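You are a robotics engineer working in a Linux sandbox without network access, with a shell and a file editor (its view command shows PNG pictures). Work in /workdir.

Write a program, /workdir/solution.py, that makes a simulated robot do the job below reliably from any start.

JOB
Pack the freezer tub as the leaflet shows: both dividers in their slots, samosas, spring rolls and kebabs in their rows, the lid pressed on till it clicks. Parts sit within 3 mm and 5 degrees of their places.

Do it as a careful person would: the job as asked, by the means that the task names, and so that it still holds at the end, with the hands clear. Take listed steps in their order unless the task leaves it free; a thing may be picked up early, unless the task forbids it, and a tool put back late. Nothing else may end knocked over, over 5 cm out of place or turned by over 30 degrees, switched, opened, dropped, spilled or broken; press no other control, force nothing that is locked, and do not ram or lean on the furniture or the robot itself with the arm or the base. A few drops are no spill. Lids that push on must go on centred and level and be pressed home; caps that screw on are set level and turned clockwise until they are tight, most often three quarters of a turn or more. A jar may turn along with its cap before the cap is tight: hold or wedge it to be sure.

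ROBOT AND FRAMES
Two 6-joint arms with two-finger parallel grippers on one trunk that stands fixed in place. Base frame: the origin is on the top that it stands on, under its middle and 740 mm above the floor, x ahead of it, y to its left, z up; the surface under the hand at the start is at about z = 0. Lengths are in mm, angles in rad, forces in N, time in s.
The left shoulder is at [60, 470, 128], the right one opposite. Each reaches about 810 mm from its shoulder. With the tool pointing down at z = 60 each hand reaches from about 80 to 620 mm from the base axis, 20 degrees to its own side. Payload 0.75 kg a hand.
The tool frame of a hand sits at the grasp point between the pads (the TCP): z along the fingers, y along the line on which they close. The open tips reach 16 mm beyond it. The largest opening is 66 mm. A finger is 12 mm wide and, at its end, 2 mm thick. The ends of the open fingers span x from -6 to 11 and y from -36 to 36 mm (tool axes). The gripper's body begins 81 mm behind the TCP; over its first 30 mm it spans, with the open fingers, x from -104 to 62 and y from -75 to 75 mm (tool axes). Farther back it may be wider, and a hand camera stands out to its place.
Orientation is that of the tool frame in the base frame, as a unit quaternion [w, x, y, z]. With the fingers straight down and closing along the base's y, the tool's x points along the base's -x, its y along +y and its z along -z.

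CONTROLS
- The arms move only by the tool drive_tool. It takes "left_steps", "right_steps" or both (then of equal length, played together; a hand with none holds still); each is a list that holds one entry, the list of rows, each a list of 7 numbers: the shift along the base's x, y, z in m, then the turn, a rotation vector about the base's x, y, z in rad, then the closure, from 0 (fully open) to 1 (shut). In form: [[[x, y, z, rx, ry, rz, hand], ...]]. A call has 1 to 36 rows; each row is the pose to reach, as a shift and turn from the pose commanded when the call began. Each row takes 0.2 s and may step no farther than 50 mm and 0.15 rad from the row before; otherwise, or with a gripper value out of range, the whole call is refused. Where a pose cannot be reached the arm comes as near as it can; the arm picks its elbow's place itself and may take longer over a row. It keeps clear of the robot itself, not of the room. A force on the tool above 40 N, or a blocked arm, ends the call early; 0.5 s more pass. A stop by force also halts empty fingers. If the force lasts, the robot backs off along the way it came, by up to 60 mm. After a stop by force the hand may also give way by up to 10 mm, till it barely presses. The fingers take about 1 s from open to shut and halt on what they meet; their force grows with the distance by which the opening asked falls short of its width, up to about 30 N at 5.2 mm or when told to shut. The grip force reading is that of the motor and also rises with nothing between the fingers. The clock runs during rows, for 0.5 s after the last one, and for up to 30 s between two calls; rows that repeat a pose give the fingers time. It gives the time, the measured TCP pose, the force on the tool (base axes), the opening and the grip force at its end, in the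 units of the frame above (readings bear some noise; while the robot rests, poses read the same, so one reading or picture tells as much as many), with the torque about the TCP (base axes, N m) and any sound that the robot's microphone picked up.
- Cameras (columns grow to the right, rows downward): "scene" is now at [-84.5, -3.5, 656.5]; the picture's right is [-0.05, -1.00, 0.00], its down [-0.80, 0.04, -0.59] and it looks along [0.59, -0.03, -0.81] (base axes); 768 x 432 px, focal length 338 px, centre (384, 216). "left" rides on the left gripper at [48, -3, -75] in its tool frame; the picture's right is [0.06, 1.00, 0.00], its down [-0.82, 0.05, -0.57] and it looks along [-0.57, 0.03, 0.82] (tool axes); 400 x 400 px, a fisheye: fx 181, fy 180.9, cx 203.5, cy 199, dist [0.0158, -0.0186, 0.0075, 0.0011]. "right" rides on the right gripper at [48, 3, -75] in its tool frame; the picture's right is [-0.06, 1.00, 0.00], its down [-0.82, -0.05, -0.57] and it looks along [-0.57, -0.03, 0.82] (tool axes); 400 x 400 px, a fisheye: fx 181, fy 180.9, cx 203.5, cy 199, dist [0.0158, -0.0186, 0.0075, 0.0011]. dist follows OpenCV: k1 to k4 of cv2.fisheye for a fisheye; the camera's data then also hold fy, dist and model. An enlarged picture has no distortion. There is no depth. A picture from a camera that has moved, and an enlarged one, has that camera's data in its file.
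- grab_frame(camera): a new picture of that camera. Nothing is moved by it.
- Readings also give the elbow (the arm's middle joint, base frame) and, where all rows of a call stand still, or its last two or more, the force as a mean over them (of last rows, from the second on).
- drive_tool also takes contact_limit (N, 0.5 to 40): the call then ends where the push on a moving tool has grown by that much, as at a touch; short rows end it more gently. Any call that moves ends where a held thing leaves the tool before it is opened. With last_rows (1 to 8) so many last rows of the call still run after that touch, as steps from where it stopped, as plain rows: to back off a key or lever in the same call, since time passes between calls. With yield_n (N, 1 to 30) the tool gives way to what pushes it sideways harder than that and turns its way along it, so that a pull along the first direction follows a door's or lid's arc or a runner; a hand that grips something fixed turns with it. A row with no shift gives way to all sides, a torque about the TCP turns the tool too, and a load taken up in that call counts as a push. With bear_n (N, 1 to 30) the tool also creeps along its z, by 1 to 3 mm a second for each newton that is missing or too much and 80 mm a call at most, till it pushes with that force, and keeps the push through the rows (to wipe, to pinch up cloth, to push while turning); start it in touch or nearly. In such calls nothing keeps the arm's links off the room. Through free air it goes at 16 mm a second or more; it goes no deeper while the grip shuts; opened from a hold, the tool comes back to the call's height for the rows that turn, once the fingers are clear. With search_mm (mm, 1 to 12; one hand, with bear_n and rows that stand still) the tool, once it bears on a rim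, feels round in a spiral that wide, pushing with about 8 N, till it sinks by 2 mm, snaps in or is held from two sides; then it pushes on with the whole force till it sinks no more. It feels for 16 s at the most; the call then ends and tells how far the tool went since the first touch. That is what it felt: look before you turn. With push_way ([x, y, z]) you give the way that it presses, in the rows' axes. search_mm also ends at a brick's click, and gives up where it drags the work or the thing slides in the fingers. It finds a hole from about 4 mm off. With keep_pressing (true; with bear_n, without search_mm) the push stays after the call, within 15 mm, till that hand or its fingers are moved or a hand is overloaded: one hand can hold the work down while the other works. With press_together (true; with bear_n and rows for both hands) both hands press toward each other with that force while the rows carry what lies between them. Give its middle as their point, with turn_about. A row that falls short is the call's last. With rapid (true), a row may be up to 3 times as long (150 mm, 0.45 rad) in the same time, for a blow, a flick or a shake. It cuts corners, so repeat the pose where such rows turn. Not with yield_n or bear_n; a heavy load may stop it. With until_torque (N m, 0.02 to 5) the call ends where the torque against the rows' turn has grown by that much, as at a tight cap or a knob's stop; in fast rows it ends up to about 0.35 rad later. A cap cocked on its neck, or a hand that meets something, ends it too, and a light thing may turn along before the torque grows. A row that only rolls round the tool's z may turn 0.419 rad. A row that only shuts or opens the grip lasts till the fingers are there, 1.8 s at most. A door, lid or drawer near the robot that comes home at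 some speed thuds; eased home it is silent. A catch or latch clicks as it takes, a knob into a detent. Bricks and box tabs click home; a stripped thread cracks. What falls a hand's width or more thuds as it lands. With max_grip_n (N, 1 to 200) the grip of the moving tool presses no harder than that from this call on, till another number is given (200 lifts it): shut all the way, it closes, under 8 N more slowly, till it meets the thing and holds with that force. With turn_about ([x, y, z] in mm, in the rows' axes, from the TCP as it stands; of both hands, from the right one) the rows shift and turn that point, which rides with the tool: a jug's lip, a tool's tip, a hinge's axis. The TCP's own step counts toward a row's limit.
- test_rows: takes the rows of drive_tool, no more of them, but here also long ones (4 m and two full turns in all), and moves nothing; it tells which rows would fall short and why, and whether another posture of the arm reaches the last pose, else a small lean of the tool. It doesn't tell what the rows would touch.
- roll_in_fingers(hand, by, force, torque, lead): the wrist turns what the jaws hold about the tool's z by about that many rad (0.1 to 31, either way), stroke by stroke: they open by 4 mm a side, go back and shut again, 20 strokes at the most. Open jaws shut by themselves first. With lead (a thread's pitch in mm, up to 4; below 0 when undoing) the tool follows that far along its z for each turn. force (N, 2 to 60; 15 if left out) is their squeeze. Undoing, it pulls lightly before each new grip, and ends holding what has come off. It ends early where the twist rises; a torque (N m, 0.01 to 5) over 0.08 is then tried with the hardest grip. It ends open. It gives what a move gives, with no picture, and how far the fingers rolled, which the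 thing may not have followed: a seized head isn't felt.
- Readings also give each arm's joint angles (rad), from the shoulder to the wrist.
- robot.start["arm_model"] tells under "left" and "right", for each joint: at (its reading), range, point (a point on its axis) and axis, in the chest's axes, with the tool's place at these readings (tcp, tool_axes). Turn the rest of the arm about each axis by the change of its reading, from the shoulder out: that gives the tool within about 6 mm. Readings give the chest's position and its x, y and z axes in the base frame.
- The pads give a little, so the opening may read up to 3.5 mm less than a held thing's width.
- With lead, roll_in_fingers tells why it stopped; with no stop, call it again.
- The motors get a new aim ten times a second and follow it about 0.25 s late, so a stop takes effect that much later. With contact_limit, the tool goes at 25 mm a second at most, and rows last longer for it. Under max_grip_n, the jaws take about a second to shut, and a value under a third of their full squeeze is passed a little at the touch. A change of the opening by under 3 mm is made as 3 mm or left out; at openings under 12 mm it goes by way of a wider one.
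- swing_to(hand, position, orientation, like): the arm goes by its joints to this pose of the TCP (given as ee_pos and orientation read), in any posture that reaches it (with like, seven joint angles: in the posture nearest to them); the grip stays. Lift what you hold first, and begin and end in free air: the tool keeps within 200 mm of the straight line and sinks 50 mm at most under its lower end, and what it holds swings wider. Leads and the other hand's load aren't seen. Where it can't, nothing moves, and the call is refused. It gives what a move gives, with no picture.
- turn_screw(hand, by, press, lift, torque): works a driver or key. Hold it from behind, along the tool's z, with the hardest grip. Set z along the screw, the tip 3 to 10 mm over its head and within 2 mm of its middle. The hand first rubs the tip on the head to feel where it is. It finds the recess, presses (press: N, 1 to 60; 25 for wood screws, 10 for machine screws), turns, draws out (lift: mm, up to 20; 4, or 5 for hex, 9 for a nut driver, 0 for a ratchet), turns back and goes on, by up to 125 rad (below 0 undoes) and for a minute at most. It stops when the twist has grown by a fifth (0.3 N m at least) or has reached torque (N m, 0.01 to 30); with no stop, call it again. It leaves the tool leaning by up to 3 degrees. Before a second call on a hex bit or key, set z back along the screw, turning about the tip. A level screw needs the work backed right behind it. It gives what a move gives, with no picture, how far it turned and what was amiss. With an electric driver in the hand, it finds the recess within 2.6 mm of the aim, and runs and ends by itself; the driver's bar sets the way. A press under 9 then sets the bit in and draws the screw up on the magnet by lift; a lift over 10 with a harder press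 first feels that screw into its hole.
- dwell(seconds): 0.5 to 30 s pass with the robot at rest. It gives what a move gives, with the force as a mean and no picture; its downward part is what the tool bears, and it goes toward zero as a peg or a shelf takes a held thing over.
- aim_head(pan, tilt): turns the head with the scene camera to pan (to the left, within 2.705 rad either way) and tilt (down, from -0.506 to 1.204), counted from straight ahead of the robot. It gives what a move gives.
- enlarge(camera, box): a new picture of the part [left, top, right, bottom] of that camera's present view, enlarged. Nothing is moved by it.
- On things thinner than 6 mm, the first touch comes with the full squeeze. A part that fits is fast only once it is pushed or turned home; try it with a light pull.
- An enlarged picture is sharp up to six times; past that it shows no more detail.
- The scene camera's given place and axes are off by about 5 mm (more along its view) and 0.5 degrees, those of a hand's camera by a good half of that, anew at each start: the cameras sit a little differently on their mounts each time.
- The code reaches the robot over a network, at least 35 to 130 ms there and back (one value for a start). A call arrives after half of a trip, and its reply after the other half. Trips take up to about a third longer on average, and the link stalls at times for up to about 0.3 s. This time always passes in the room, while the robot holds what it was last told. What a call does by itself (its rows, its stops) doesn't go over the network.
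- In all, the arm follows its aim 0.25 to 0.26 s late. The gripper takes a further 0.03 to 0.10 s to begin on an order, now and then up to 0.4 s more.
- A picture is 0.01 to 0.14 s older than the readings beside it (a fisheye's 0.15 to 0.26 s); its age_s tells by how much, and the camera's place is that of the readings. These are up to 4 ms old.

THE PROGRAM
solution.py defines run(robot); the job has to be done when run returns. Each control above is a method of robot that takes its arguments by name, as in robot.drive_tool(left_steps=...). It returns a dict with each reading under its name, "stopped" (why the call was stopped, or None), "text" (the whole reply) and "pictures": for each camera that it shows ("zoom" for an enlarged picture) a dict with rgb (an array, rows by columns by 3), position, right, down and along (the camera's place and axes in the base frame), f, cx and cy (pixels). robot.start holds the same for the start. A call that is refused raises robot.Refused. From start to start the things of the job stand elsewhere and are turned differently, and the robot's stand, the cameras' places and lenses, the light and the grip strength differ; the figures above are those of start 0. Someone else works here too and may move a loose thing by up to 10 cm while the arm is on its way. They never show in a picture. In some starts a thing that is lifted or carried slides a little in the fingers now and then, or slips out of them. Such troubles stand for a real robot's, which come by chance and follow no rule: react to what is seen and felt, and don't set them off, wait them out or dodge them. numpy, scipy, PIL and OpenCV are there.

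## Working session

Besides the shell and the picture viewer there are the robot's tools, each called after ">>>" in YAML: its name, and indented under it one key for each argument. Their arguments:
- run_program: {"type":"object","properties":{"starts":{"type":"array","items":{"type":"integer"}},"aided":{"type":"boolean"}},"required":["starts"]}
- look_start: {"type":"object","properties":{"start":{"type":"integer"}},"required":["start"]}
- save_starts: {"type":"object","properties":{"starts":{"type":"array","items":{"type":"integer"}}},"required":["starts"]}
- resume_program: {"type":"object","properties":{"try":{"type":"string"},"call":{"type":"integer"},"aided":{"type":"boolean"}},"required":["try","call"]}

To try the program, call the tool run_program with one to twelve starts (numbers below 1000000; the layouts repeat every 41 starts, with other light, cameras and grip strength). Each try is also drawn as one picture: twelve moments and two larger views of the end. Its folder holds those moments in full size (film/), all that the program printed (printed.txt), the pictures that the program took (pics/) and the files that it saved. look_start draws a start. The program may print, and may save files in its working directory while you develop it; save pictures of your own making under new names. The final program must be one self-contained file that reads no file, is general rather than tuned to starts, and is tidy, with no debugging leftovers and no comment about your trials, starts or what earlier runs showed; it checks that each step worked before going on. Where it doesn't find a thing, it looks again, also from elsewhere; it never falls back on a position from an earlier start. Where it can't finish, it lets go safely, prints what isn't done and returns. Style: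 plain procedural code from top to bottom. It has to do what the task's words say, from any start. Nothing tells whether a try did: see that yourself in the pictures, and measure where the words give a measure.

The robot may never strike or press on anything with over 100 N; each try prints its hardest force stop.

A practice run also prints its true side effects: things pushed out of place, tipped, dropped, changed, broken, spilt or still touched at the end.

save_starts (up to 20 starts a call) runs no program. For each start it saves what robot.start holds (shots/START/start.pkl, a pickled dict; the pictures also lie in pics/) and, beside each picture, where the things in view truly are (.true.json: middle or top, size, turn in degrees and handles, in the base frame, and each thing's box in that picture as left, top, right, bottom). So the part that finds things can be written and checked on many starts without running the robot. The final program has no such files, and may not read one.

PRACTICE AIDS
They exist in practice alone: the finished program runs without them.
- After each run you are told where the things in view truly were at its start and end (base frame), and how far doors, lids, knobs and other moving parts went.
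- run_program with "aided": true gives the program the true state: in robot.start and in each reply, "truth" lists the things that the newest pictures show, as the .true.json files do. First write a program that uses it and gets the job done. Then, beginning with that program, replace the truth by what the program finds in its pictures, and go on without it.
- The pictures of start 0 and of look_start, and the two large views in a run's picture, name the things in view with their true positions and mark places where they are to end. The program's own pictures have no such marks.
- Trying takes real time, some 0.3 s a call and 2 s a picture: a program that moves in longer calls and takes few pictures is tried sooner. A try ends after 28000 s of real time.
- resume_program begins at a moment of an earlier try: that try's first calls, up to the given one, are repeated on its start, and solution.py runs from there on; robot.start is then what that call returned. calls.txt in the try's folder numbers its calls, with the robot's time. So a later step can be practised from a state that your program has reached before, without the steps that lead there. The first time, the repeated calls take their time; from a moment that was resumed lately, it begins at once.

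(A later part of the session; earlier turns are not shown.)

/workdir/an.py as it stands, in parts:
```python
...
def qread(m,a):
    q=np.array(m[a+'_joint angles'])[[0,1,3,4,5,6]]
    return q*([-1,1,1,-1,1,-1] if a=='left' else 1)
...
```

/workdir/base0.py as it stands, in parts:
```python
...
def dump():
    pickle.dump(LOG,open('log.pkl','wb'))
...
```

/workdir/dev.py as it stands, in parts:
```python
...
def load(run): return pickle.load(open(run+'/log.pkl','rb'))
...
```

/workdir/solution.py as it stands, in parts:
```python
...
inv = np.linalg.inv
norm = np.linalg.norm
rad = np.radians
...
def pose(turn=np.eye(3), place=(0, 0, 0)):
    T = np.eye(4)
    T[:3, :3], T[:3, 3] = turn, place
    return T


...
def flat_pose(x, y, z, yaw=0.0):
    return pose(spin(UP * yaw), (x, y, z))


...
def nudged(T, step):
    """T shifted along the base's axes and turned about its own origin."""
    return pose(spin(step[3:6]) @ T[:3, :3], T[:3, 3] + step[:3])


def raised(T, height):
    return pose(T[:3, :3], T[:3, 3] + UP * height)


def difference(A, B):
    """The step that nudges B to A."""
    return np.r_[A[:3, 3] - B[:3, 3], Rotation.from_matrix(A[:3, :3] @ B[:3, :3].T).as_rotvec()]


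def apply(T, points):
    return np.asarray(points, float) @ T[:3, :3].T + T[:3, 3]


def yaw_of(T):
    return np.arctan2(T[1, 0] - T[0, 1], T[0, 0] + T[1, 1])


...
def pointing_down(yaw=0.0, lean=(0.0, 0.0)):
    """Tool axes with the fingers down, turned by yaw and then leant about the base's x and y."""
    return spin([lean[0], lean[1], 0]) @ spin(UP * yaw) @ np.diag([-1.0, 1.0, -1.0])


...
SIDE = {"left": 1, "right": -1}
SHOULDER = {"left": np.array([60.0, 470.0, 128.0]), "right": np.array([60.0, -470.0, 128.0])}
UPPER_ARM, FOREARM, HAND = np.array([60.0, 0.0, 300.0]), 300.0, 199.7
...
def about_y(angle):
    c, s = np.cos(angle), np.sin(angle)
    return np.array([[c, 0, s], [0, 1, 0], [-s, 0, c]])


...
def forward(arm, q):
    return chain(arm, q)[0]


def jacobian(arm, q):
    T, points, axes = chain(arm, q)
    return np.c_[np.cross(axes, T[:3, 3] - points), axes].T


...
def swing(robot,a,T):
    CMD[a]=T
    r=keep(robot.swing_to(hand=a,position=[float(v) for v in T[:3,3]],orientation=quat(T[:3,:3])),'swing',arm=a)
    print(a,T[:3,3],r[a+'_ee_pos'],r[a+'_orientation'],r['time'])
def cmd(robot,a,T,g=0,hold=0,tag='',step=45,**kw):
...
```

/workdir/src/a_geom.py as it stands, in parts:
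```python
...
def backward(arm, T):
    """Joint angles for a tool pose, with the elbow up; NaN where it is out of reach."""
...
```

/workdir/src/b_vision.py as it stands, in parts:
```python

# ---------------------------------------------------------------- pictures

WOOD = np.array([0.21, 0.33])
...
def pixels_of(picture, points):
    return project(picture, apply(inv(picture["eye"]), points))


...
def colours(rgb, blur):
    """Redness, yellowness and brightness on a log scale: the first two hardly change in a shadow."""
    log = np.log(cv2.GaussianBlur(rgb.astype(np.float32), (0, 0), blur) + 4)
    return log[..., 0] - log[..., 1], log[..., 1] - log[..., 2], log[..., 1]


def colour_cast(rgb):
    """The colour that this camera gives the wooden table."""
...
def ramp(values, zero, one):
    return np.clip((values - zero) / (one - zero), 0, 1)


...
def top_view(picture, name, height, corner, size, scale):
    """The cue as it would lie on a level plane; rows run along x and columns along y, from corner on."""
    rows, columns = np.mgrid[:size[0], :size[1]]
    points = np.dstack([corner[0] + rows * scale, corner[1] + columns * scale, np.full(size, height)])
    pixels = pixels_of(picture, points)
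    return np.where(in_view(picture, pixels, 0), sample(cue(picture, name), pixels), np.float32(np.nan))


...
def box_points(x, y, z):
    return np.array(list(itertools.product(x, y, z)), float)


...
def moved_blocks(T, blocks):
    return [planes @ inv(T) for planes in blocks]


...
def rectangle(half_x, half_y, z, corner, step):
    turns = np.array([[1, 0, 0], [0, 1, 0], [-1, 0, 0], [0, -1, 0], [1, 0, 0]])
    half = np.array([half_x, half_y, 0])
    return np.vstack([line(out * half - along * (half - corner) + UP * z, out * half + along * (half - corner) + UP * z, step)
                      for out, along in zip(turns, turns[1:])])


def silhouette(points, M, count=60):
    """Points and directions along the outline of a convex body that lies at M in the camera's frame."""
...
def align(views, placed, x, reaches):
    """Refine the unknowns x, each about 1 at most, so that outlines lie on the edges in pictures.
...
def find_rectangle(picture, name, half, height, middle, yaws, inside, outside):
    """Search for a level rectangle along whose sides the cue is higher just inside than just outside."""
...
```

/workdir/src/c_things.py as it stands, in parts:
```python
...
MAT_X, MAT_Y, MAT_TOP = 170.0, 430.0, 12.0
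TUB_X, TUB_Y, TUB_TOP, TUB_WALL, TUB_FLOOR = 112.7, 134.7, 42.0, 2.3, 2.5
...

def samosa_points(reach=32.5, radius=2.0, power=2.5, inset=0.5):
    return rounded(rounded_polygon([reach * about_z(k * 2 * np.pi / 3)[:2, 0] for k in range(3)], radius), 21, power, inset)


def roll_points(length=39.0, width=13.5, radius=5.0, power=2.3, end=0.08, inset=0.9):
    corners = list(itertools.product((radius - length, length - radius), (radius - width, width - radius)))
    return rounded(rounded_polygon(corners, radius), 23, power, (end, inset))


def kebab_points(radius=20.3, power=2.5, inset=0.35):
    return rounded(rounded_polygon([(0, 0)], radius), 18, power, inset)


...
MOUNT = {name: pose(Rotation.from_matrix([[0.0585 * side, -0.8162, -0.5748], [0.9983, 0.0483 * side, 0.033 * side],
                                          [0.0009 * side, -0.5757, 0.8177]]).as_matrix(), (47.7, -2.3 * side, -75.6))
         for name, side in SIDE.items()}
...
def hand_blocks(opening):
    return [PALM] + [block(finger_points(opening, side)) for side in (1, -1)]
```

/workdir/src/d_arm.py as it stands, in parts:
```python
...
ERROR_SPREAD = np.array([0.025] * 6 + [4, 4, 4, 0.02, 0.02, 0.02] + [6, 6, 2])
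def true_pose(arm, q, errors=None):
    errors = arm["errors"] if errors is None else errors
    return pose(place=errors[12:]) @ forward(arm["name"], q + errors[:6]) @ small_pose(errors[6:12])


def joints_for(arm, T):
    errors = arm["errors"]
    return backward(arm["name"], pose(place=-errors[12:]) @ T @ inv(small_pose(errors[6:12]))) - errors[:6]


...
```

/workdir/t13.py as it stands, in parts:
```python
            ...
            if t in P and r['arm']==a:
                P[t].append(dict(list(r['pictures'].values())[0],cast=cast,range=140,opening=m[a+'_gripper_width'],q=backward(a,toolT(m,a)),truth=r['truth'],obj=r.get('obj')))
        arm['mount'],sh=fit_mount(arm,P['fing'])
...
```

View /workdir/tmp/a.png

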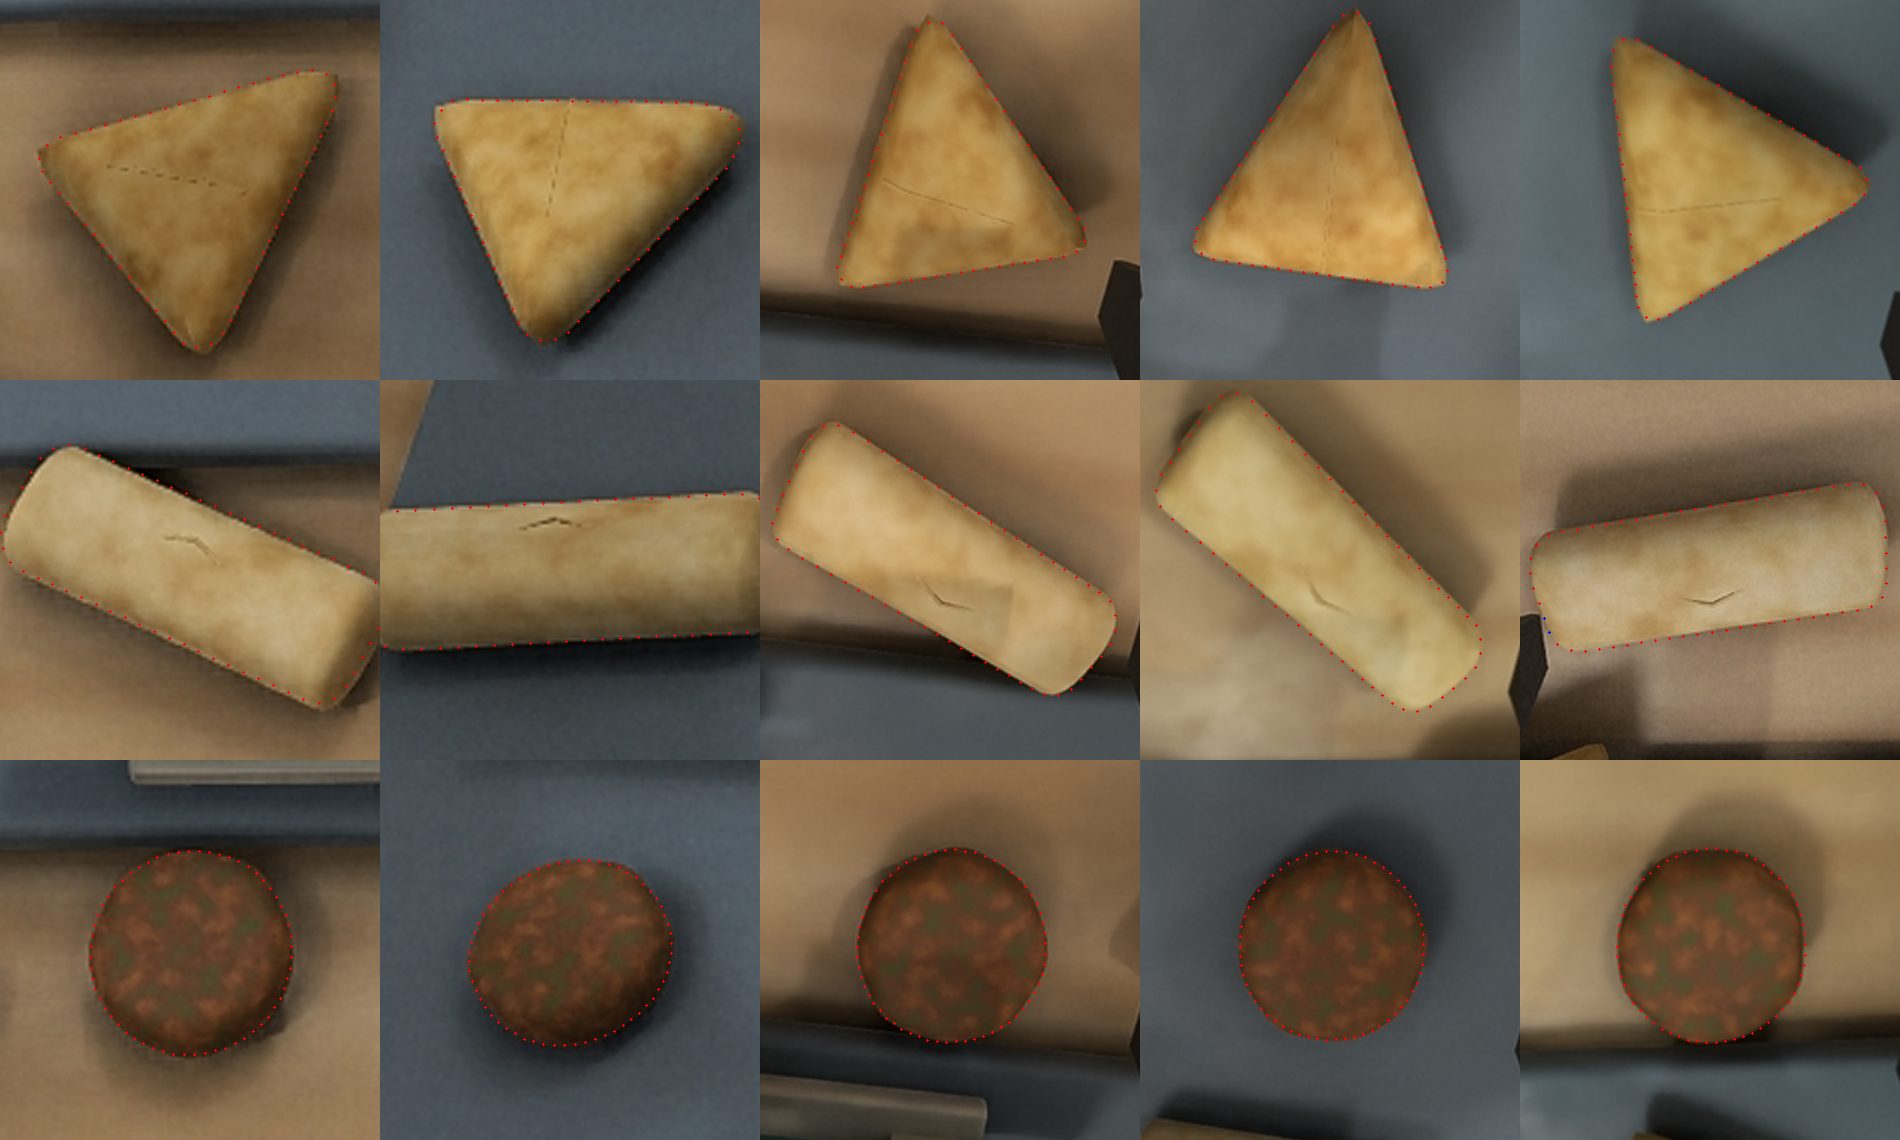

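```bash
cd /workdir && df -h . | tail -1 && ls runs/007_start0/pics | head -12 && du -sh runs
sed -i 's/def samosa_points(reach=32.5, radius=2.0, power=2.5, inset=0.5)/def samosa_points(reach=29.6, radius=3.6, power=1.64, inset=0.32)/; s/def roll_points(length=39.0, width=13.5, radius=5.0, power=2.3, end=0.08, inset=0.9)/def roll_points(length=39.0, width=13.6, radius=5.6, power=2.2, end=0.09, inset=0.84)/; s/def kebab_points(radius=20.3, power=2.5, inset=0.35)/def kebab_points(radius=20.6, power=3.1, inset=0.58)/' src/c_things.py
cat > src/e_motion.py <<'E'


# ---------------------------------------------------------------- moving an arm
# The joints are soft and stick: one moves only while its command leads it by a certain angle.
# So each row carries that lead, and what is still missing after a move is learnt as a "trim".

FULL_OPENING = 66.0


def take_reading(arm, reply):
    name = arm["name"]
    w, x, y, z = reply[name + "_orientation"]
    read = pose(Rotation.from_quat([x, y, z, w]).as_matrix(), reply[name + "_ee_pos"])
    q = np.array(reply[name + "_joint angles"])[[0, 1, 3, 4, 5, 6]] * joint_signs(name)
    arm["q"] = q + np.linalg.lstsq(jacobian(name, q), difference(read, forward(name, q)), rcond=1e-5)[0]
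    arm["tool"] = true_pose(arm, arm["q"])
    arm["opening"] = reply[name + "_gripper_width"]
    arm["force"] = np.array(reply[name + "_force"])


def joint_signs(name):
    return np.array([-SIDE[name], 1, 1, -SIDE[name], 1, -SIDE[name]])


def lead(q, ways):
    """How far the command lies from joints that move these ways (each -1, 0 or 1)."""
    reach = (UPPER_ARM @ about_y(q[1])[0] + FOREARM * np.sin(q[1] + q[2])) / 500
    sag = np.array([0, -20 * reach, -8, 0, 0, 0])
    friction = np.array([2.4, 3 + 12 * reach, 13, 3.5, 4, 2.5])
    return (sag + ways * friction) / 1000


def swing(robot, arm, T):
    """Go to a pose in free air, in the usual posture; the command is known exactly after it."""
    q = joints_for(arm, T)
    arm["command"] = forward(arm["name"], q)
    x, y, z, w = Rotation.from_matrix(arm["command"][:3, :3]).as_quat()
    like = np.insert(q * joint_signs(arm["name"]), 2, 0)
    take_reading(arm, robot.swing_to(hand=arm["name"], position=arm["command"][:3, 3].tolist(),
                                     orientation=[w, x, y, z], like=like.tolist()))
    arm["ways"], arm["trim"] = np.zeros(6), np.zeros((3, 6))


def send(robot, arm, commands, closures, **options):
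    """Play commanded poses and closures as rows, in as many calls as it takes. False if the robot stopped."""
    rows = []
    for command, closure in zip(commands, closures):
        last = rows[-1][0] if rows else arm["command"]
        step = difference(command, last)
        parts = int(max(norm(step[:3]) / 45, norm(step[3:]) / 0.14)) + 1
        rows += [(nudged(last, step * (part + 1) / parts), closure) for part in range(parts)]
    for first in range(0, len(rows), 36):
        batch = rows[first:first + 36]
        steps = [[*(difference(command, arm["command"]) * [1e-3, 1e-3, 1e-3, 1, 1, 1]).tolist(), float(closure)]
                 for command, closure in batch]
        reply = robot.drive_tool(**{arm["name"] + "_steps": [steps]}, **options)
        take_reading(arm, reply)
        arm["command"], arm["closure"], arm["reply"] = *batch[-1], reply
        if reply["stopped"]:
            arm["command"] = forward(arm["name"], arm["q"] + lead(arm["q"], 0))
            arm["ways"], arm["trim"] = np.zeros(6), np.zeros((3, 6))
            return False
    return True


def follow(robot, arm, path, learn=True, **options):
    """Lead the joints through a list of angles."""
    start = last = arm["q"]
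    commands, joints = [], np.arange(6)
    for q in path:
        arm["ways"] = np.where(np.abs(q - last) > 2e-4, np.sign(q - last), arm["ways"])
        trim = arm["trim"][arm["ways"].astype(int), joints]
        commands.append(forward(arm["name"], q + lead(q, arm["ways"]) + trim))
        moving, last = np.abs(q - last) > 2e-4, q
    done = send(robot, arm, commands + commands[-1:], itertools.repeat(arm["closure"]), **options)
    if done and learn:
        arm["trim"][arm["ways"].astype(int), joints] += (last - arm["q"]).clip(-0.01, 0.01) * moving
    return done


def straight(arm, T, step=12.0, start=None):
    """Joint angles along the straight line to T; the last steps are short."""
    start = arm["tool"] if start is None else start
    way = difference(T, start)
    count = int(max(norm(way[:3]) / step, norm(way[3:]) / 0.08)) + 1
    shares = np.r_[np.arange(1, count), count - 0.4, count] / count
    return [joints_for(arm, nudged(start, way * share)) for share in shares]


def settle(robot, arm, T, close=0.4, level=1.0, tries=4):
    """Bring the tool to T: to within close (mm) sideways and level in height. The wrist makes the finest moves."""
    for _ in range(tries):
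        miss = difference(T, arm["tool"])
        if norm(miss[:2]) < close and abs(miss[2]) < level and abs(miss[5]) < 0.004 and norm(miss[3:5]) < 0.015:
            return True
        slopes = jacobian(arm["name"], arm["q"] + arm["errors"][:6])
        step = np.r_[0, 0, 0, np.linalg.solve(slopes[[0, 1, 5], 3:], miss[[0, 1, 5]])]
        left = miss - slopes @ step
        if abs(left[2]) > level or norm(left[3:5]) > 0.015:
            step = joints_for(arm, T) - arm["q"]
        if not follow(robot, arm, [arm["q"] + step * (np.abs(step) > 6e-4)]):
            break
    return norm(difference(T, arm["tool"])[:3]) < 2 * max(close, level)


def set_opening(robot, arm, opening, force=200, rows=2):
    send(robot, arm, [arm["command"]] * rows, itertools.repeat(1 - opening / FULL_OPENING), max_grip_n=force)


# ---------------------------------------------------------------- taking pictures

def hand_picture(robot, arm, box=None):
    reply = robot.enlarge(camera=arm["name"], box=box) if box else robot.grab_frame(camera=arm["name"])
    return dict(next(iter(reply["pictures"].values())), eye=arm["tool"] @ arm["mount"], cast=arm["cast"], range=110,
                q=arm["q"], opening=arm["opening"], blocks=moved_blocks(arm["tool"], hand_blocks(arm["opening"])))


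def box_around(picture, points, least=0):
    """The part of a camera's view that shows these points."""
    pixels = pixels_of(picture, points)
    middle, half = (pixels.max(0) + pixels.min(0)) / 2, np.maximum(np.ptp(pixels, axis=0), least) / 2
    size = np.array(picture["rgb"].shape[1::-1])
    return [int(value) for value in np.r_[(middle - half).clip(0, size - 30), (middle + half).clip(30, size)]]


def scene_picture(robot, scene, points):
    zoom = robot.enlarge(camera="scene", box=box_around(scene, points))["pictures"]["zoom"]
    return dict(zoom, eye=scene["eye"], cast=scene["cast"], range=750, blocks=[])
E
cat > src/f_setup.py <<'E'


# ---------------------------------------------------------------- calibration

def rest_pose(arm):
    return pose(pointing_down(), (300, SIDE[arm["name"]] * 560, 200))


def new_arm(robot, name):
    arm = {"name": name, "errors": np.zeros(len(ERROR_SPREAD)), "mount": MOUNT[name], "cast": WOOD, "closure": 0.0}
    swing(robot, arm, rest_pose(arm))
    return arm


def find_mat(picture):
    """The mat is the largest bluish patch on the table."""
    scale, corner = 4.0, np.array([60.0, -800.0])
    red, yellow, _ = colours(picture["rgb"], 1.0)
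    blue = dict(picture, blue=ramp(red + yellow - picture["cast"].sum(), -0.5, -0.6).astype(np.float32))
    view = np.nan_to_num(top_view(blue, "mat", MAT_TOP, corner, (150, 400), scale))
    best, found = -np.inf, None
    for yaw in rad(np.arange(-6, 7, 2)):
        ring = np.vstack([rectangle(MAT_X + gap, MAT_Y + gap, 0, 10, 12)[:, :3] for gap in (-10, 10)])
        spots = np.round(apply(flat_pose(0, 0, 0, yaw), ring)[:, :2] / scale).astype(int)
        kernel = np.zeros(np.ptp(spots, axis=0) + 1, np.float32)
        kernel[tuple((spots - spots.min(0)).T)] = np.where((np.abs(ring[:, :2]) < [MAT_X, MAT_Y]).all(1), 1, -1)
        score = cv2.matchTemplate(view, kernel, cv2.TM_CCORR)
        if score.max() > best:
            spot = corner + (np.unravel_index(score.argmax(), score.shape) - spots.min(0)) * scale
            best, found = score.max(), flat_pose(*spot, 0, yaw)
    return found


def tub_picture(robot, scene, tub):
    return scene_picture(robot, scene, apply(tub, box_points((-135, 135), (-160, 160), (0, 50))))


def search_tub(picture, middle):
    yaws = rad(np.arange(-30, 31, 2))
    return raised(find_rectangle(picture, "bright", (TUB_X, TUB_Y), MAT_TOP + TUB_TOP, middle, yaws, 2, 2), MAT_TOP)


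def calibrate_scene(robot):
    """The scene camera's place, corrected so that the mat and the tub's rim are level and at their heights."""
    robot.aim_head(pan=0.0, tilt=1.0)
    scene = robot.grab_frame(camera="scene")["pictures"]["scene"]
    axes = Rotation.from_matrix(np.c_[scene["right"], scene["down"], scene["along"]]).as_matrix()
    scene = dict(scene, eye=pose(axes, scene["position"]), cast=colour_cast(scene["rgb"]), range=750, blocks=[])
    mat = find_mat(scene)
    tub = search_tub(scene, mat[:3, 3])
    halves = [scene_picture(robot, scene, apply(mat, box_points((-230, 200), (0, side * 470), (0,)))) for side in (1, -1)]
    views = [(picture, mat_outline) for picture in halves] + [(tub_picture(robot, scene, tub), rim_outline)]

    def corrected(x):
        return (nudged(scene["eye"], np.r_[0, 0, 8 * x[0], 0.01 * x[1:3], 0]),
                nudged(mat, np.r_[15 * x[3:5], 0, 0, 0, 0.03 * x[5]]), nudged(tub, np.r_[15 * x[6:8], 0, 0, 0, 0.03 * x[8]]))

    def placed(x):
        eye, *things = corrected(x)
        return [inv(eye) @ things[k] for k in (0, 0, 1)]

    x, share = align(views, placed, np.zeros(9), (6, 6, 4, 3, 2, 1.5))
    eye, mat, tub = corrected(x)
    return dict(scene, eye=eye), mat, tub, share
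E
cat > tap.py <<'E'


# ---- development only
import pickle,time,traceback
class Tap:
    def __init__(s,robot): s.r=robot;s.start=robot.start;s.Refused=robot.Refused;s.log=[('start',{},s.thin(robot.start))];s.truth=robot.start.get('truth');s.n=0
    def thin(s,r): return dict(r,pictures={k:{a:b for a,b in v.items() if a!='rgb'} for k,v in r.get('pictures',{}).items()})
    def __getattr__(s,name):
        def call(**kw):
            try: r=getattr(s.r,name)(**kw)
            except s.Refused as e:
                s.log.append((name,kw,{'refused':str(e)}));raise
            s.log.append((name,kw,s.thin(r)))
            if r.get('truth'): s.truth=r['truth']
            if r.get('pictures'): s.n+=1
            if r.get('stopped'): print('   STOPPED call',len(s.log)-1,r['stopped'])
            return r
        return call
_run=run
def run(robot):
    global TAP
    TAP=Tap(robot)
    try: _run(TAP)
    except Exception: print(traceback.format_exc()[-1500:])
    finally: pickle.dump(TAP.log,open('log.pkl','wb'));print('calls',len(TAP.log),'pics',TAP.n,'cpu',round(time.process_time()))
E
cat > build.sh <<'E'
#!/bin/sh
# build.sh [extra files]  -> solution.py
cd /workdir && cat src/[a-z]_*.py "$@" > solution.py && python -m py_compile solution.py
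E
chmod +x build.sh
cat > x1.py <<'E'
def run(robot):
    np.set_printoptions(precision=1,suppress=True,linewidth=170)
    arms={n:new_arm(robot,n) for n in SIDE}
    scene,mat,tub,share=calibrate_scene(robot)
    print(mat[:3,3],np.degrees(yaw_of(mat)),tub[:3,3],np.degrees(yaw_of(tub)),share)
    rng=np.random.default_rng(1)
    for n,arm in arms.items():
        out=[]
        for k in range(8):
            while 1:
                T=pose(pointing_down(rng.uniform(-1.5,1.5),rng.uniform(-.15,.15,2)),(rng.uniform(150,440),SIDE[n]*rng.uniform(0,350),150))
                if 200<norm(T[:3,3]-T[:3,2]*HAND-SHOULDER[n])<585: break
            follow(robot,arm,straight(arm,raised(T,15),30)+straight(arm,T,12,raised(T,15)))
            e=[difference(T,arm['tool'])[:3]];c=len(robot.log)
            settle(robot,arm,T);e+=[len(robot.log)-c,difference(T,arm['tool'])[:3]]
            for dz in(-25,-45):
                T2=raised(T,dz);follow(robot,arm,straight(arm,T2));e+=[difference(T2,arm['tool'])[:3]]
            c=len(robot.log);settle(robot,arm,T2);e+=[len(robot.log)-c,difference(T2,arm['tool'])[:3]]
            T2=nudged(T2,np.r_[rng.normal(0,1,2),0,0,0,0]);c=len(robot.log);settle(robot,arm,T2);e+=[len(robot.log)-c,difference(T2,arm['tool'])[:3]]
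            print(*e)
            follow(robot,arm,straight(arm,raised(T,15)))
        follow(robot,arm,straight(arm,rest_pose(arm),30))
E
./build.sh x1.py tap.py
```

```text
/dev/vda        252G  2.1G   80G   3% /
000_left.json
000_left.png
000_right.json
000_right.png
000_scene.json
000_scene.png
004_scene.json
004_scene.png
005_zoom.json
005_zoom.png
006_zoom.json
006_zoom.png
360M	runs
```

>>> run_program:
  starts: [0,10]
  aided: true

```text
start 0: the program ran to its end; ended at 322 s after 231 calls; force stops 0; side effects: none; picture: runs/008_start0/film.png
truly, at the start (base frame, mm): freezer tub middle [402.0, -8.0, 33.0], turned -90.0 degrees; teal divider middle [245.0, -8.0, 38.0], turned -90.0 degrees; teal divider middle [205.0, -8.0, 38.0], turned -90.0 degrees; samosa middle [146.0, 318.0, 11.0], turned -133.0 degrees; samosa middle [397.0, 280.0, 23.0], turned -31.0 degrees; samosa middle [534.0, 360.0, 14.0], turned 36.0 degrees; spring roll middle [435.0, 380.0, 24.0], turned -87.0 degrees; spring roll middle [355.0, 393.0, 24.0], turned -88.0 degrees; spring roll middle [153.0, 148.0, 12.0], turned -115.0 degrees; spring roll middle [306.0, 267.0, 24.0], turned -93.0 degrees; kebab middle [465.0, 187.0, 21.0], turned -90.0 degrees; kebab middle [385.0, 187.0, 21.0], turned -20.0 degrees; kebab middle [155.0, 63.0, 9.0], turned 179.0 degrees; kebab middle [237.0, 274.0, 21.0], turned -31.0 degrees; clear lid middle [378.0, -304.0, 27.0], turned 0.0 degrees; yellow napkin middle [386.0, -594.0, 18.0], its own corners [[355.0, -617.0, 1.0], [272.0, -558.0, 13.0], [461.0, -622.0, 18.0], [483.0, -660.0, 1.0]], 20% lying open
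truly, at the end (base frame, mm): freezer tub middle [402.0, -8.0, 33.0], turned -90.0 degrees; teal divider middle [245.0, -8.0, 38.0], turned -90.0 degrees; teal divider middle [205.0, -8.0, 38.0], turned -90.0 degrees; samosa middle [146.0, 318.0, 11.0], turned -133.0 degrees; samosa middle [397.0, 280.0, 23.0], turned -31.0 degrees; samosa middle [534.0, 360.0, 14.0], turned 36.0 degrees; spring roll middle [435.0, 380.0, 24.0], turned -87.0 degrees; spring roll middle [355.0, 393.0, 24.0], turned -88.0 degrees; spring roll middle [153.0, 148.0, 12.0], turned -115.0 degrees; spring roll middle [306.0, 267.0, 24.0], turned -93.0 degrees; kebab middle [465.0, 187.0, 21.0], turned -90.0 degrees; kebab middle [385.0, 187.0, 21.0], turned -20.0 degrees; kebab middle [155.0, 63.0, 9.0], turned 179.0 degrees; kebab middle [237.0, 274.0, 21.0], turned -31.0 degrees; clear lid middle [378.0, -304.0, 27.0], turned 0.0 degrees; yellow napkin middle [386.0, -594.0, 18.0], its own corners [[355.0, -617.0, 1.0], [272.0, -558.0, 13.0], [461.0, -622.0, 18.0], [483.0, -660.0, 1.0]], 20% lying open
[349.   4.   0.] 0.39295942977767456 [400.4  -2.9  12. ] 0.4206583757060954 0.8466135458167331
[ 1.6  0.3 -3.2] 4 [ 1.   0.5 -1.2] [-0.1  1.3 -2.1] [-0.5  0.1 -0.2] 4 [ 0.6  0.3 -0.9] 4 [-1.7 -1.3  0.9]
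[-1.7 -0.5 -2.6] 4 [ 0.  -1.1  0.5] [0.8 0.2 0.5] [ 0.1 -0.5  1.4] 2 [ 0.2 -0.2 -1. ] 4 [-0.4  0.9  0.7]
[-0.2  0.5  0.3] 4 [0.5 0.6 1.2] [-0.5 -1.1 -1. ] [-0.1  0.2 -0.2] 0 [-0.1  0.2 -0.2] 4 [-1.2  0.  -1.1]
[-1.5  0.1  0.5] 3 [ 0.3 -0.  -0.7] [ 0.3 -0.2 -0.2] [-0.1 -0.5 -0.8] 4 [-0.   0.3 -0.8] 4 [-0.6 -1.2 -0.9]
[1.  0.  0.1] 4 [-1.1  1.1 -1.6] [-0.5 -0.5 -0.2] [-0.2  0.3  0.2] 4 [-0.3 -1.1 -0.7] 4 [-0.8  0.6 -1.3]
[1.7 0.1 2.9] 4 [ 0.4 -1.  -0.1] [ 1.5 -0.2 -0.3] [0.2 0.1 0.7] 0 [0.2 0.1 0.7] 4 [ 1.  -0.   0.7]
[-0.4  1.2 -0.9] 4 [ 0.8 -0.3 -0.2] [-2.1  1.7 -1.2] [ 0.1 -0.1  0.6] 4 [-0.5  0.4  0.1] 4 [-0.7 -0.5 -0.8]
[-0.7  0.2 -0.5] 4 [-0.1 -0.1 -0.8] [ 0.3 -1.  -1.2] [-0.   0.   0.6] 0 [-0.   0.   0.6] 2 [0.1 0.2 0.7]
[1.3 0.8 1.2] 4 [-0.6 -0.4 -0.6] [-0.5  0.5 -0.3] [ 0.5 -1.1 -0.2] 4 [-1.6 -0.8 -3.4] 4 [-0.2 -1.1 -0.8]
[-0.5  0.2 -0.3] 1 [-0.2 -0.1 -0.1] [-0.4 -0.5 -0.7] [-0.3 -0.3  0.1] 0 [-0.3 -0.3  0.1] 4 [ 0.2 -0.2  1. ]
[ 0.3  0.2 -1.1] 4 [-0.3  0.7 -0.3] [-0.9  0.2 -0.9] [ 0.9 -0.2 -0.1] 4 [-0.2  0.1  0. ] 1 [-0.2  0.2 -0.5]
[ 0.9 -0.7  1.1] 4 [ 0.5 -0.2 -0.7] [-0.1 -0.5 -3.4] [-0.1  0.1  0. ] 0 [-0.1  0.1  0. ] 4 [-0.2  0.2 -0. ]
[ 1.1 -0.4  0. ] 4 [-0.5 -0.6  0.5] [-0.3  0.7 -0.7] [ 0.1 -0.5 -0.3] 1 [ 0.1 -0.3  0.7] 4 [ 0.3 -0.8 -0.2]
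[-0.4  0.5  0.6] 4 [-0.7 -0.6 -0.9] [ 0.7  1.7 -0.2] [-1.8 -0.8 -0.2] 4 [ 0.4 -0.3  0.5] 4 [ 0.9 -0.3  0.3]
[-0.6  0.1 -0.9] 4 [-0.3 -0.1 -1. ] [ 0.8 -2.   0.6] [0.2 1.  0.1] 4 [1.5 1.5 0.6] 4 [-1.3 -1.  -0.9]
[ 1.7 -1.5 -3.9] 4 [ 0.2  0.1 -1.7] [-0.2 -0.2 -0.5] [-1.2  0.3 -0.2] 4 [ 0.8 -0.   1. ] 4 [-0.9  0.2 -0. ]
calls 232 pics 4 cpu 2

start 10: the program ran to its end; ended at 332 s after 240 calls; force stops 0; side effects: none; picture: runs/008_start10/film.png
truly, at the start (base frame, mm): freezer tub middle [402.0, -108.0, 33.0], turned -90.0 degrees; teal divider middle [245.0, -108.0, 38.0], turned -90.0 degrees; teal divider middle [205.0, -108.0, 38.0], turned -90.0 degrees; samosa middle [223.0, 153.0, 23.0], turned -154.0 degrees; samosa middle [541.0, 222.0, 12.0], turned -176.0 degrees; samosa middle [535.0, 308.0, 13.0], turned -11.0 degrees; spring roll middle [436.0, 177.0, 24.0], turned -176.0 degrees; spring roll middle [364.0, 262.0, 24.0], turned 177.0 degrees; spring roll middle [270.0, 260.0, 24.0], turned 25.0 degrees; spring roll middle [172.0, 252.0, 21.0], turned 135.0 degrees; kebab middle [465.0, 117.0, 21.0], turned 91.0 degrees; kebab middle [359.0, 101.0, 21.0], turned 106.0 degrees; kebab middle [201.0, 49.0, 21.0], turned 130.0 degrees; kebab middle [136.0, -78.0, 9.0], turned -103.0 degrees; clear lid middle [350.0, -436.0, 27.0], turned -104.0 degrees; yellow napkin middle [386.0, -694.0, 18.0], its own corners [[355.0, -717.0, 1.0], [272.0, -658.0, 13.0], [461.0, -722.0, 18.0], [483.0, -760.0, 1.0]], 20% lying open
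truly, at the end (base frame, mm): freezer tub middle [402.0, -108.0, 33.0], turned -90.0 degrees; teal divider middle [245.0, -108.0, 38.0], turned -90.0 degrees; teal divider middle [205.0, -108.0, 38.0], turned -90.0 degrees; samosa middle [223.0, 153.0, 23.0], turned -154.0 degrees; samosa middle [541.0, 222.0, 12.0], turned -176.0 degrees; samosa middle [535.0, 308.0, 13.0], turned -11.0 degrees; spring roll middle [436.0, 177.0, 24.0], turned -176.0 degrees; spring roll middle [364.0, 262.0, 24.0], turned 177.0 degrees; spring roll middle [270.0, 260.0, 24.0], turned 25.0 degrees; spring roll middle [172.0, 252.0, 21.0], turned 135.0 degrees; kebab middle [465.0, 117.0, 21.0], turned 91.0 degrees; kebab middle [359.0, 101.0, 21.0], turned 106.0 degrees; kebab middle [201.0, 49.0, 21.0], turned 130.0 degrees; kebab middle [136.0, -78.0, 9.0], turned -103.0 degrees; clear lid middle [350.0, -436.0, 27.0], turned -104.0 degrees; yellow napkin middle [386.0, -694.0, 18.0], its own corners [[355.0, -717.0, 1.0], [272.0, -658.0, 13.0], [461.0, -722.0, 18.0], [483.0, -760.0, 1.0]], 20% lying open
[355.1 -94.6   0. ] 0.35503044868758366 [ 406.6 -102.2   12. ] 0.34741669246097584 0.9096385542168675
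[ 1.  -0.4 -0.4] 4 [ 0.7 -0.2 -0.6] [-0.6 -0.7 -0.7] [ 0.1  0.2 -0.1] 1 [0.2 0.2 0.6] 4 [-0.   1.1 -0.8]
[-0.7 -1.3  0.9] 4 [-0.2  0.5 -0.6] [-1.2  0.7 -6.1] [-0.2 -0.6  0. ] 4 [-0.8  0.4 -0.7] 2 [-0.   0.2 -0.4]
[ 0.3 -0.3  1.3] 2 [ 0.2 -0.1 -0.4] [-0.2  0.6 -0.3] [ 0.1 -1.   0.7] 4 [ 0.2  1.1 -1.4] 4 [ 0.4 -0.8  1.1]
[-0.4 -1.5 -1.1] 4 [ 0.4  0.5 -0.7] [-1.2 -0.7 -1. ] [-0.1 -0.6 -0.2] 4 [ 1.3  1.3 -0.6] 4 [0.  0.2 0.3]
[-0.8  0.4 -2.3] 3 [ 0.1 -0.2 -0.9] [ 0.2 -0.2 -1.3] [0.5 0.1 0. ] 4 [-0.2  0.1 -0.8] 4 [-0.1  0.6 -0.1]
[ 0.9 -0.1  3.8] 2 [ 0.1  0.  -0.5] [-1.1  1.  -1.4] [ 0.8 -0.1  0.6] 4 [-1.  -0.8  1.2] 4 [-0.7 -0.8 -1.1]
[-0.3  0.4  1.1] 2 [ 0.3 -0.2 -0.6] [-1.3  1.5 -2.2] [0.5 0.  1.1] 4 [ 0.8 -0.9 -0.5] 4 [-1.   0.  -0.3]
[ 1.9 -1.6  0.8] 4 [ 0.8 -0.7 -0.5] [-0.2  0.5 -0.1] [ 0.1  0.  -1. ] 4 [ 0.8 -0.5  0.4] 4 [ 0.6 -0.7 -0.1]
[1.2 1.5 2.5] 4 [0.3 0.4 0. ] [-0.5 -0.2 -0.8] [0.4 0.8 0.3] 4 [0.9 0.5 0.7] 4 [-0.5  0.2  0.1]
[ 0.5 -0.4 -1.2] 2 [0.2 0.2 0.6] [-0.2  0.9 -0.2] [ 1.1 -0.8  0.5] 1 [ 0.  -0.1  0.3] 4 [-0.3 -0.7 -0.8]
[-1.2 -1.4  0. ] 4 [ 0.5  0.4 -0. ] [-1.  -0.3 -0.2] [ 0.2 -0.6  0.4] 4 [0.1 0.7 0.3] 3 [-0.3 -0.1  0.2]
[ 1.3 -0.6  0.5] 4 [-1.2  1.5 -1.1] [ 1.2  1.2 -0.1] [ 0.  -0.5  1.8] 4 [ 0.2 -0.6 -0.8] 4 [-0.3 -0.5 -1.1]
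[ 0.  -1.5 -0.8] 1 [ 0.3  0.1 -0.2] [ 0.8  0.4 -0.9] [ 0.6  0.2 -0.7] 1 [ 0.1 -0.1 -0.2] 3 [ 0.3 -0.1  0.8]
[-0.4 -1.1  0.2] 4 [ 0.5  0.3 -1.4] [ 0.4 -1.   0.3] [ 0.8 -0.  -0.1] 4 [-0.4 -0.3 -1.5] 4 [-0.1  0.7  0. ]
[-0.   0.1 -2.4] 4 [-0.3  0.2  0.2] [-0.2  1.5  0.4] [ 0.2 -1.5 -0.3] 4 [ 0.1  0.2 -0.6] 4 [ 0.  -0.3 -1.6]
[ 1.1 -0.7 -6.3] 4 [-0.6  0.5 -1.2] [ 1.3 -0.3  3.2] [ 0.4  0.4 -0. ] 4 [-0.3  0.8  0.5] 4 [-0.  -0.8  0.5]
calls 241 pics 4 cpu 2
```

```bash
cd /workdir && cat > t17.py <<'E'
from dev import *
def track(run):
    L=pickle.load(open(run+'/log.pkl','rb'));A={n:dict(name=n,errors=np.zeros(15)) for n in SIDE};out=[]
    for name,kw,r in L:
        if name=='swing_to' and 'refused' not in r:
            a=A[kw['hand']];w,x,y,z=kw['orientation'];a['c']=pose(Rotation.from_quat([x,y,z,w]).as_matrix(),kw['position']);take_reading(a,r)
        if name=='drive_tool' and 'refused' not in r:
            n='left' if 'left_steps' in kw else 'right';a=A[n];rows=np.array(kw[n+'_steps'][0])
            q0=a['q'];c0=backward(n,a['c']);cs=[backward(n,nudged(a['c'],row[:6]*[1e3,1e3,1e3,1,1,1])) for row in rows]
            a['c']=nudged(a['c'],rows[-1,:6]*[1e3,1e3,1e3,1,1,1]);take_reading(a,r)
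            out.append((n,q0,c0,a['q'],cs[-1],len(rows),r['time'],np.array(cs)))
    return out
if __name__=='__main__':
  O=track('runs/008_start0')
  np.set_printoptions(precision=1,suppress=True,linewidth=200,formatter={'float':lambda v:'%6.1f'%v})
  for n,q0,c0,q,c,k,t,_ in O[:46]:
    print(k,'dcmd',np.clip((c-c0)*1e3,-99,99),'dq',np.clip((q-q0)*1e3,-99,99),'lead',(c-q)*1e3)
E
python t17.py
```

```text
21 dcmd [ -99.0   99.0  -99.0   99.0   99.0  -99.0] dq [ -99.0   99.0  -99.0   99.0   99.0  -99.0] lead [  -0.6  -28.3    2.4   -1.0   -5.0   -2.5]
2 dcmd [   4.8   30.9  -26.0    7.0   -1.0    0.0] dq [   2.5    9.4   -9.0    1.7   -4.7    0.2] lead [   1.7   -6.8  -14.6    4.3   -1.2   -2.6]
2 dcmd [  -4.8  -23.0   23.4    0.8    9.0    0.2] dq [   0.5    0.5   15.9    2.7    2.5   -2.6] lead [  -3.6  -30.2   -7.0    2.3    5.2    0.2]
2 dcmd [  -1.2   -1.9  -17.0   -7.8    1.2    4.8] dq [  -0.6   -0.8  -11.7   -2.5    9.1    5.1] lead [  -4.2  -31.4  -12.3   -3.0   -2.7   -0.1]
2 dcmd [   0.0   -0.0    0.0   -1.0   -4.2   -4.0] dq [  -0.5   -1.6   -1.7   -5.2   -2.7   -0.7] lead [  -3.6  -29.9  -10.6    1.2   -4.1   -3.5]
5 dcmd [  -0.6   26.4   85.8    6.7  -85.2  -15.7] dq [  -0.8   -1.4   83.0    3.6  -91.2  -17.2] lead [  -3.3   -2.0   -7.8    4.3    1.9   -1.9]
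4 dcmd [   5.8   13.1   51.8    2.7  -54.0   -8.8] dq [   0.8   15.0   47.8    4.0  -51.7  -11.2] lead [   1.7   -4.0   -3.9    3.0   -0.3    0.5]
2 dcmd [   0.0   -0.0   -0.0   -3.2   -0.2    2.6] dq [   0.9    4.0    0.8   -3.3    0.4    0.9] lead [   0.8   -8.0   -4.7    3.0   -1.0    2.2]
2 dcmd [  -5.9  -29.4    3.9    1.9   -2.0    1.5] dq [  -0.4   -0.8    0.4    2.9    0.3    5.3] lead [  -4.7  -36.6   -1.1    2.0   -3.3   -1.6]
2 dcmd [  -0.0   -5.2    2.8    0.0   -2.9   -1.7] dq [  -1.6  -10.7    9.4   -1.9   -9.7   -6.1] lead [  -3.1  -31.1   -7.8    3.9    3.4    2.8]
2 dcmd [  -1.6    0.1    0.0    1.9    0.0    0.0] dq [   0.1   -0.6    0.8    0.1   -0.5    4.1] lead [  -4.8  -30.4   -8.6    5.8    3.9   -1.2]
2 dcmd [   0.1   -0.6    0.8    3.4   -4.7   -0.9] dq [  -0.2    2.0   -3.8    5.9   -0.3   -2.7] lead [  -4.5  -33.0   -4.0    3.4   -0.5    0.6]
2 dcmd [   7.3   36.1  -17.0   -4.5    9.1   -0.8] dq [  -0.3    4.5    2.8    0.8    0.2   -3.0] lead [   3.0   -1.4  -23.8   -1.9    8.4    2.7]
2 dcmd [   1.4    2.6  -10.0   -5.9    9.4    4.3] dq [   0.0    1.9   -8.5   -4.2    4.5    3.5] lead [   4.4   -0.7  -25.3   -3.6   13.3    3.5]
2 dcmd [  -0.0    0.0    0.0    8.9    1.7   -4.5] dq [   4.1    7.3  -11.0    2.0   12.1   -0.8] lead [   0.3   -8.0  -14.3    3.3    3.0   -0.2]
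8 dcmd [  -7.7  -10.5  -99.0  -10.5   99.0   37.9] dq [  -2.3  -12.9  -99.0   -7.6   99.0   37.8] lead [  -5.1   -5.7  -17.1    0.4    3.7   -0.1]
9 dcmd [  61.3  -99.0   99.0  -46.5  -99.0   99.0] dq [  55.0  -99.0   99.0  -48.6  -99.0   99.0] lead [   1.2   -4.0    1.1    2.5   -7.6   -1.3]
2 dcmd [  -9.0   -0.0    8.9   -6.9   -7.2   -1.1] dq [  -1.7    1.5    9.8   -5.5  -10.6    2.5] lead [  -6.1   -5.5    0.3    1.2   -4.2   -4.9]
2 dcmd [  -1.4  -19.7  -18.2    6.1   11.3   -3.6] dq [  -3.0    1.5  -10.7    1.9   13.6   -4.2] lead [  -4.6  -26.6   -7.3    5.4   -6.5   -4.3]
2 dcmd [  10.5   -3.2   17.4    2.9   -7.9    4.8] dq [   2.5   -0.8    6.3    5.9   -6.3    0.3] lead [   3.4  -29.1    3.8    2.4   -8.0    0.2]
2 dcmd [  -0.0   -0.0    0.0   -6.6    2.7    2.4] dq [   2.8   -3.2    5.9   -7.7   -3.7    4.5] lead [   0.6  -25.9   -2.0    3.5   -1.6   -1.9]
5 dcmd [  -9.0   44.2   60.3    6.9  -84.2  -16.4] dq [  -5.6   21.5   57.2    8.3  -79.2  -18.9] lead [  -2.8   -3.2    1.1    2.1   -6.6    0.6]
4 dcmd [   8.0   22.2   37.5    3.1  -59.9   -3.4] dq [   3.2   23.4   40.6    1.6  -62.6   -0.6] lead [   2.0   -4.4   -2.0    3.6   -3.8   -2.3]
2 dcmd [  -6.2  -25.8   -8.3    1.5    5.0   -2.8] dq [   0.1   -2.1    0.2    4.4    0.1   -1.5] lead [  -4.4  -28.1  -10.6    0.7    1.0   -3.6]
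2 dcmd [   0.0    0.0    0.0   -3.5   -7.5    2.6] dq [  -2.7   -4.3    1.1   -0.3   -2.0   -4.5] lead [  -1.7  -23.8  -11.7   -2.5   -4.5    3.5]
2 dcmd [  -2.7   -4.3    1.1   -3.3    0.0    1.8] dq [  -0.6   -2.0   -2.5   -4.1   -1.1    5.2] lead [  -3.8  -26.1   -8.1   -1.8   -3.4    0.1]
2 dcmd [  -0.6   27.7   -2.5    4.1    9.8   -7.4] dq [  -0.1    4.8    0.9   -1.8    5.9    0.6] lead [  -4.3   -3.2  -11.5    4.1    0.6   -7.9]
2 dcmd [  -0.1    0.0    0.9    4.0   -7.0   -4.9] dq [  -1.2    3.1   -1.5    5.0   -3.0   -7.4] lead [  -3.2   -6.3   -9.1    3.1   -3.4   -5.4]
2 dcmd [  -1.2    3.1   -1.5    1.6    7.4    0.0] dq [  -0.6    0.1    0.4    1.5   -2.0   -1.4] lead [  -3.8   -3.3  -11.0    3.2    5.9   -4.1]
8 dcmd [   9.3  -78.5  -99.0  -16.6   99.0   34.2] dq [   4.2  -57.8  -99.0  -15.6   99.0   32.2] lead [   1.3  -23.9  -21.1    2.2    7.4   -2.1]
11 dcmd [ -99.0   99.0  -99.0  -14.4   27.3  -22.0] dq [ -99.0   99.0  -99.0  -13.6   38.6  -18.7] lead [  -3.6   -6.1    0.2    1.5   -3.9   -5.4]
2 dcmd [  -0.8   -0.0    0.0    0.0   14.0   -0.8] dq [   0.4   -0.8    3.5   -1.9    4.2    0.8] lead [  -4.8   -5.3   -3.3    3.4    5.9   -7.1]
2 dcmd [   0.4  -22.6  -18.6   -1.9  -14.5   -0.8] dq [  -2.3   -0.7   -5.3    0.9   -5.0   -4.4] lead [  -2.1  -27.2  -16.6    0.5   -3.5   -3.6]
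2 dcmd [  -2.3   -0.0    0.0    6.4   15.3   -0.0] dq [  -1.6    0.9   -3.7    3.8   10.3   -1.7] lead [  -2.8  -28.1  -12.8    3.1    1.5   -1.9]
2 dcmd [   8.4   -0.8   20.8   -5.5  -14.9    5.0] dq [   1.9   -1.5   11.7   -2.4  -16.3    3.0] lead [   3.7  -27.4   -3.7    0.0    2.8    0.1]
4 dcmd [   2.4   38.7   55.0   -0.1  -69.9   -9.1] dq [   4.5   15.2   54.8   -0.2  -65.8   -4.5] lead [   1.7   -3.9   -3.5    0.1   -1.2   -4.5]
4 dcmd [  -8.1   20.5   41.8    5.2  -63.6   -7.2] dq [  -2.8   21.5   39.7    4.0  -61.8  -11.8] lead [  -3.6   -4.8   -1.4    1.3   -3.0   -0.0]
2 dcmd [   0.0   -0.0   -0.0   -2.6    6.2    4.0] dq [  -0.6    3.8    0.2    0.9    2.9    5.3] lead [  -3.0   -8.6   -1.7   -2.1    0.3   -1.3]
2 dcmd [   5.6  -23.9    2.6   -2.7   -8.2   -0.0] dq [   0.2   -1.0    3.9   -6.2   -0.6    2.1] lead [   2.4  -31.5   -3.0    1.4   -7.3   -3.5]
2 dcmd [   0.7   -4.1  -15.1    3.4   -4.3   -3.4] dq [   0.2   -5.8   -2.9    1.1   -5.2   -6.3] lead [   2.9  -29.8  -15.3    3.7   -6.3   -0.6]
2 dcmd [  -0.0   26.7   13.5    2.4    7.6    2.1] dq [   1.3   -0.1    0.5    5.9   -0.2    1.8] lead [   1.6   -3.1   -2.2    0.1    1.5   -0.3]
7 dcmd [   1.0  -68.1  -99.0   -7.4   99.0   20.1] dq [  -0.8  -43.2  -99.0   -5.2   99.0   20.0] lead [   3.4  -28.0  -18.3   -2.0    6.4   -0.1]
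14 dcmd [  99.0   86.4  -23.2  -99.0   99.0   99.0] dq [  99.0   65.7  -43.7  -99.0   99.0   99.0] lead [   0.1   -7.3    2.2    0.7   -5.4   -1.9]
2 dcmd [   2.8   -0.0    0.0   -6.0   18.8    1.5] dq [  -0.6    0.3    4.1   -0.3    9.6   -0.7] lead [   3.5   -7.7   -1.9   -5.0    3.8    0.4]
2 dcmd [  -9.3  -25.6    4.1    8.1  -18.0   -2.0] dq [  -2.3   -2.4    3.0    3.1  -10.3   -4.1] lead [  -3.5  -30.9   -0.8    0.1   -3.9    2.5]
2 dcmd [   0.0   -1.9  -20.2    0.0    9.2    1.0] dq [  -0.6   -3.8   -2.4    0.9    2.2    2.8] lead [  -2.9  -29.1  -18.6   -0.8    3.1    0.7]
```

```bash
cd /workdir && cat > x2.py <<'E'
def run(robot):
    np.set_printoptions(precision=1,suppress=True,linewidth=170,formatter={'float':lambda v:'%5.1f'%v})
    arm=new_arm(robot,'right');out=open('o.txt','w')
    def show(tag): print(tag,(backward('right',arm['command'])-arm['q'])*1e3,'q',(arm['q']-q0)*1e3,difference(arm['tool'],T)[:3],file=out)
    T=pose(pointing_down(),(400,-120,130));q0=joints_for(arm,T)
    follow(robot,arm,straight(arm,raised(T,40),30))
    follow(robot,arm,straight(arm,T));show('move ')
    for k in range(4): take_reading(arm,robot.dwell(seconds=1));show('dwell')
    for k in range(5): send(robot,arm,[arm['command']],[0]);show('zero1')
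    for k in range(3): send(robot,arm,[arm['command']]*8,[0]*8);show('zero8')
    for k in range(2): take_reading(arm,robot.dwell(seconds=1));show('dwell')
    c=backward('right',arm['command'])
    for k in range(8):
        c[4]+=0.002;send(robot,arm,[forward('right',c)],[0]);show('pit+2')
    for k in range(8):
        c[4]-=0.002;send(robot,arm,[forward('right',c)],[0]);show('pit-2')
    for k in range(8):
        send(robot,arm,[nudged(arm['command'],np.r_[0,0.5,0,0,0,0])],[0]);show('y+0.5')
    for k in range(3): set_opening(robot,arm,50-10*k);show('grip ')
    out.close()
E
./build.sh x2.py tap.py
```

```text
(no output)
```

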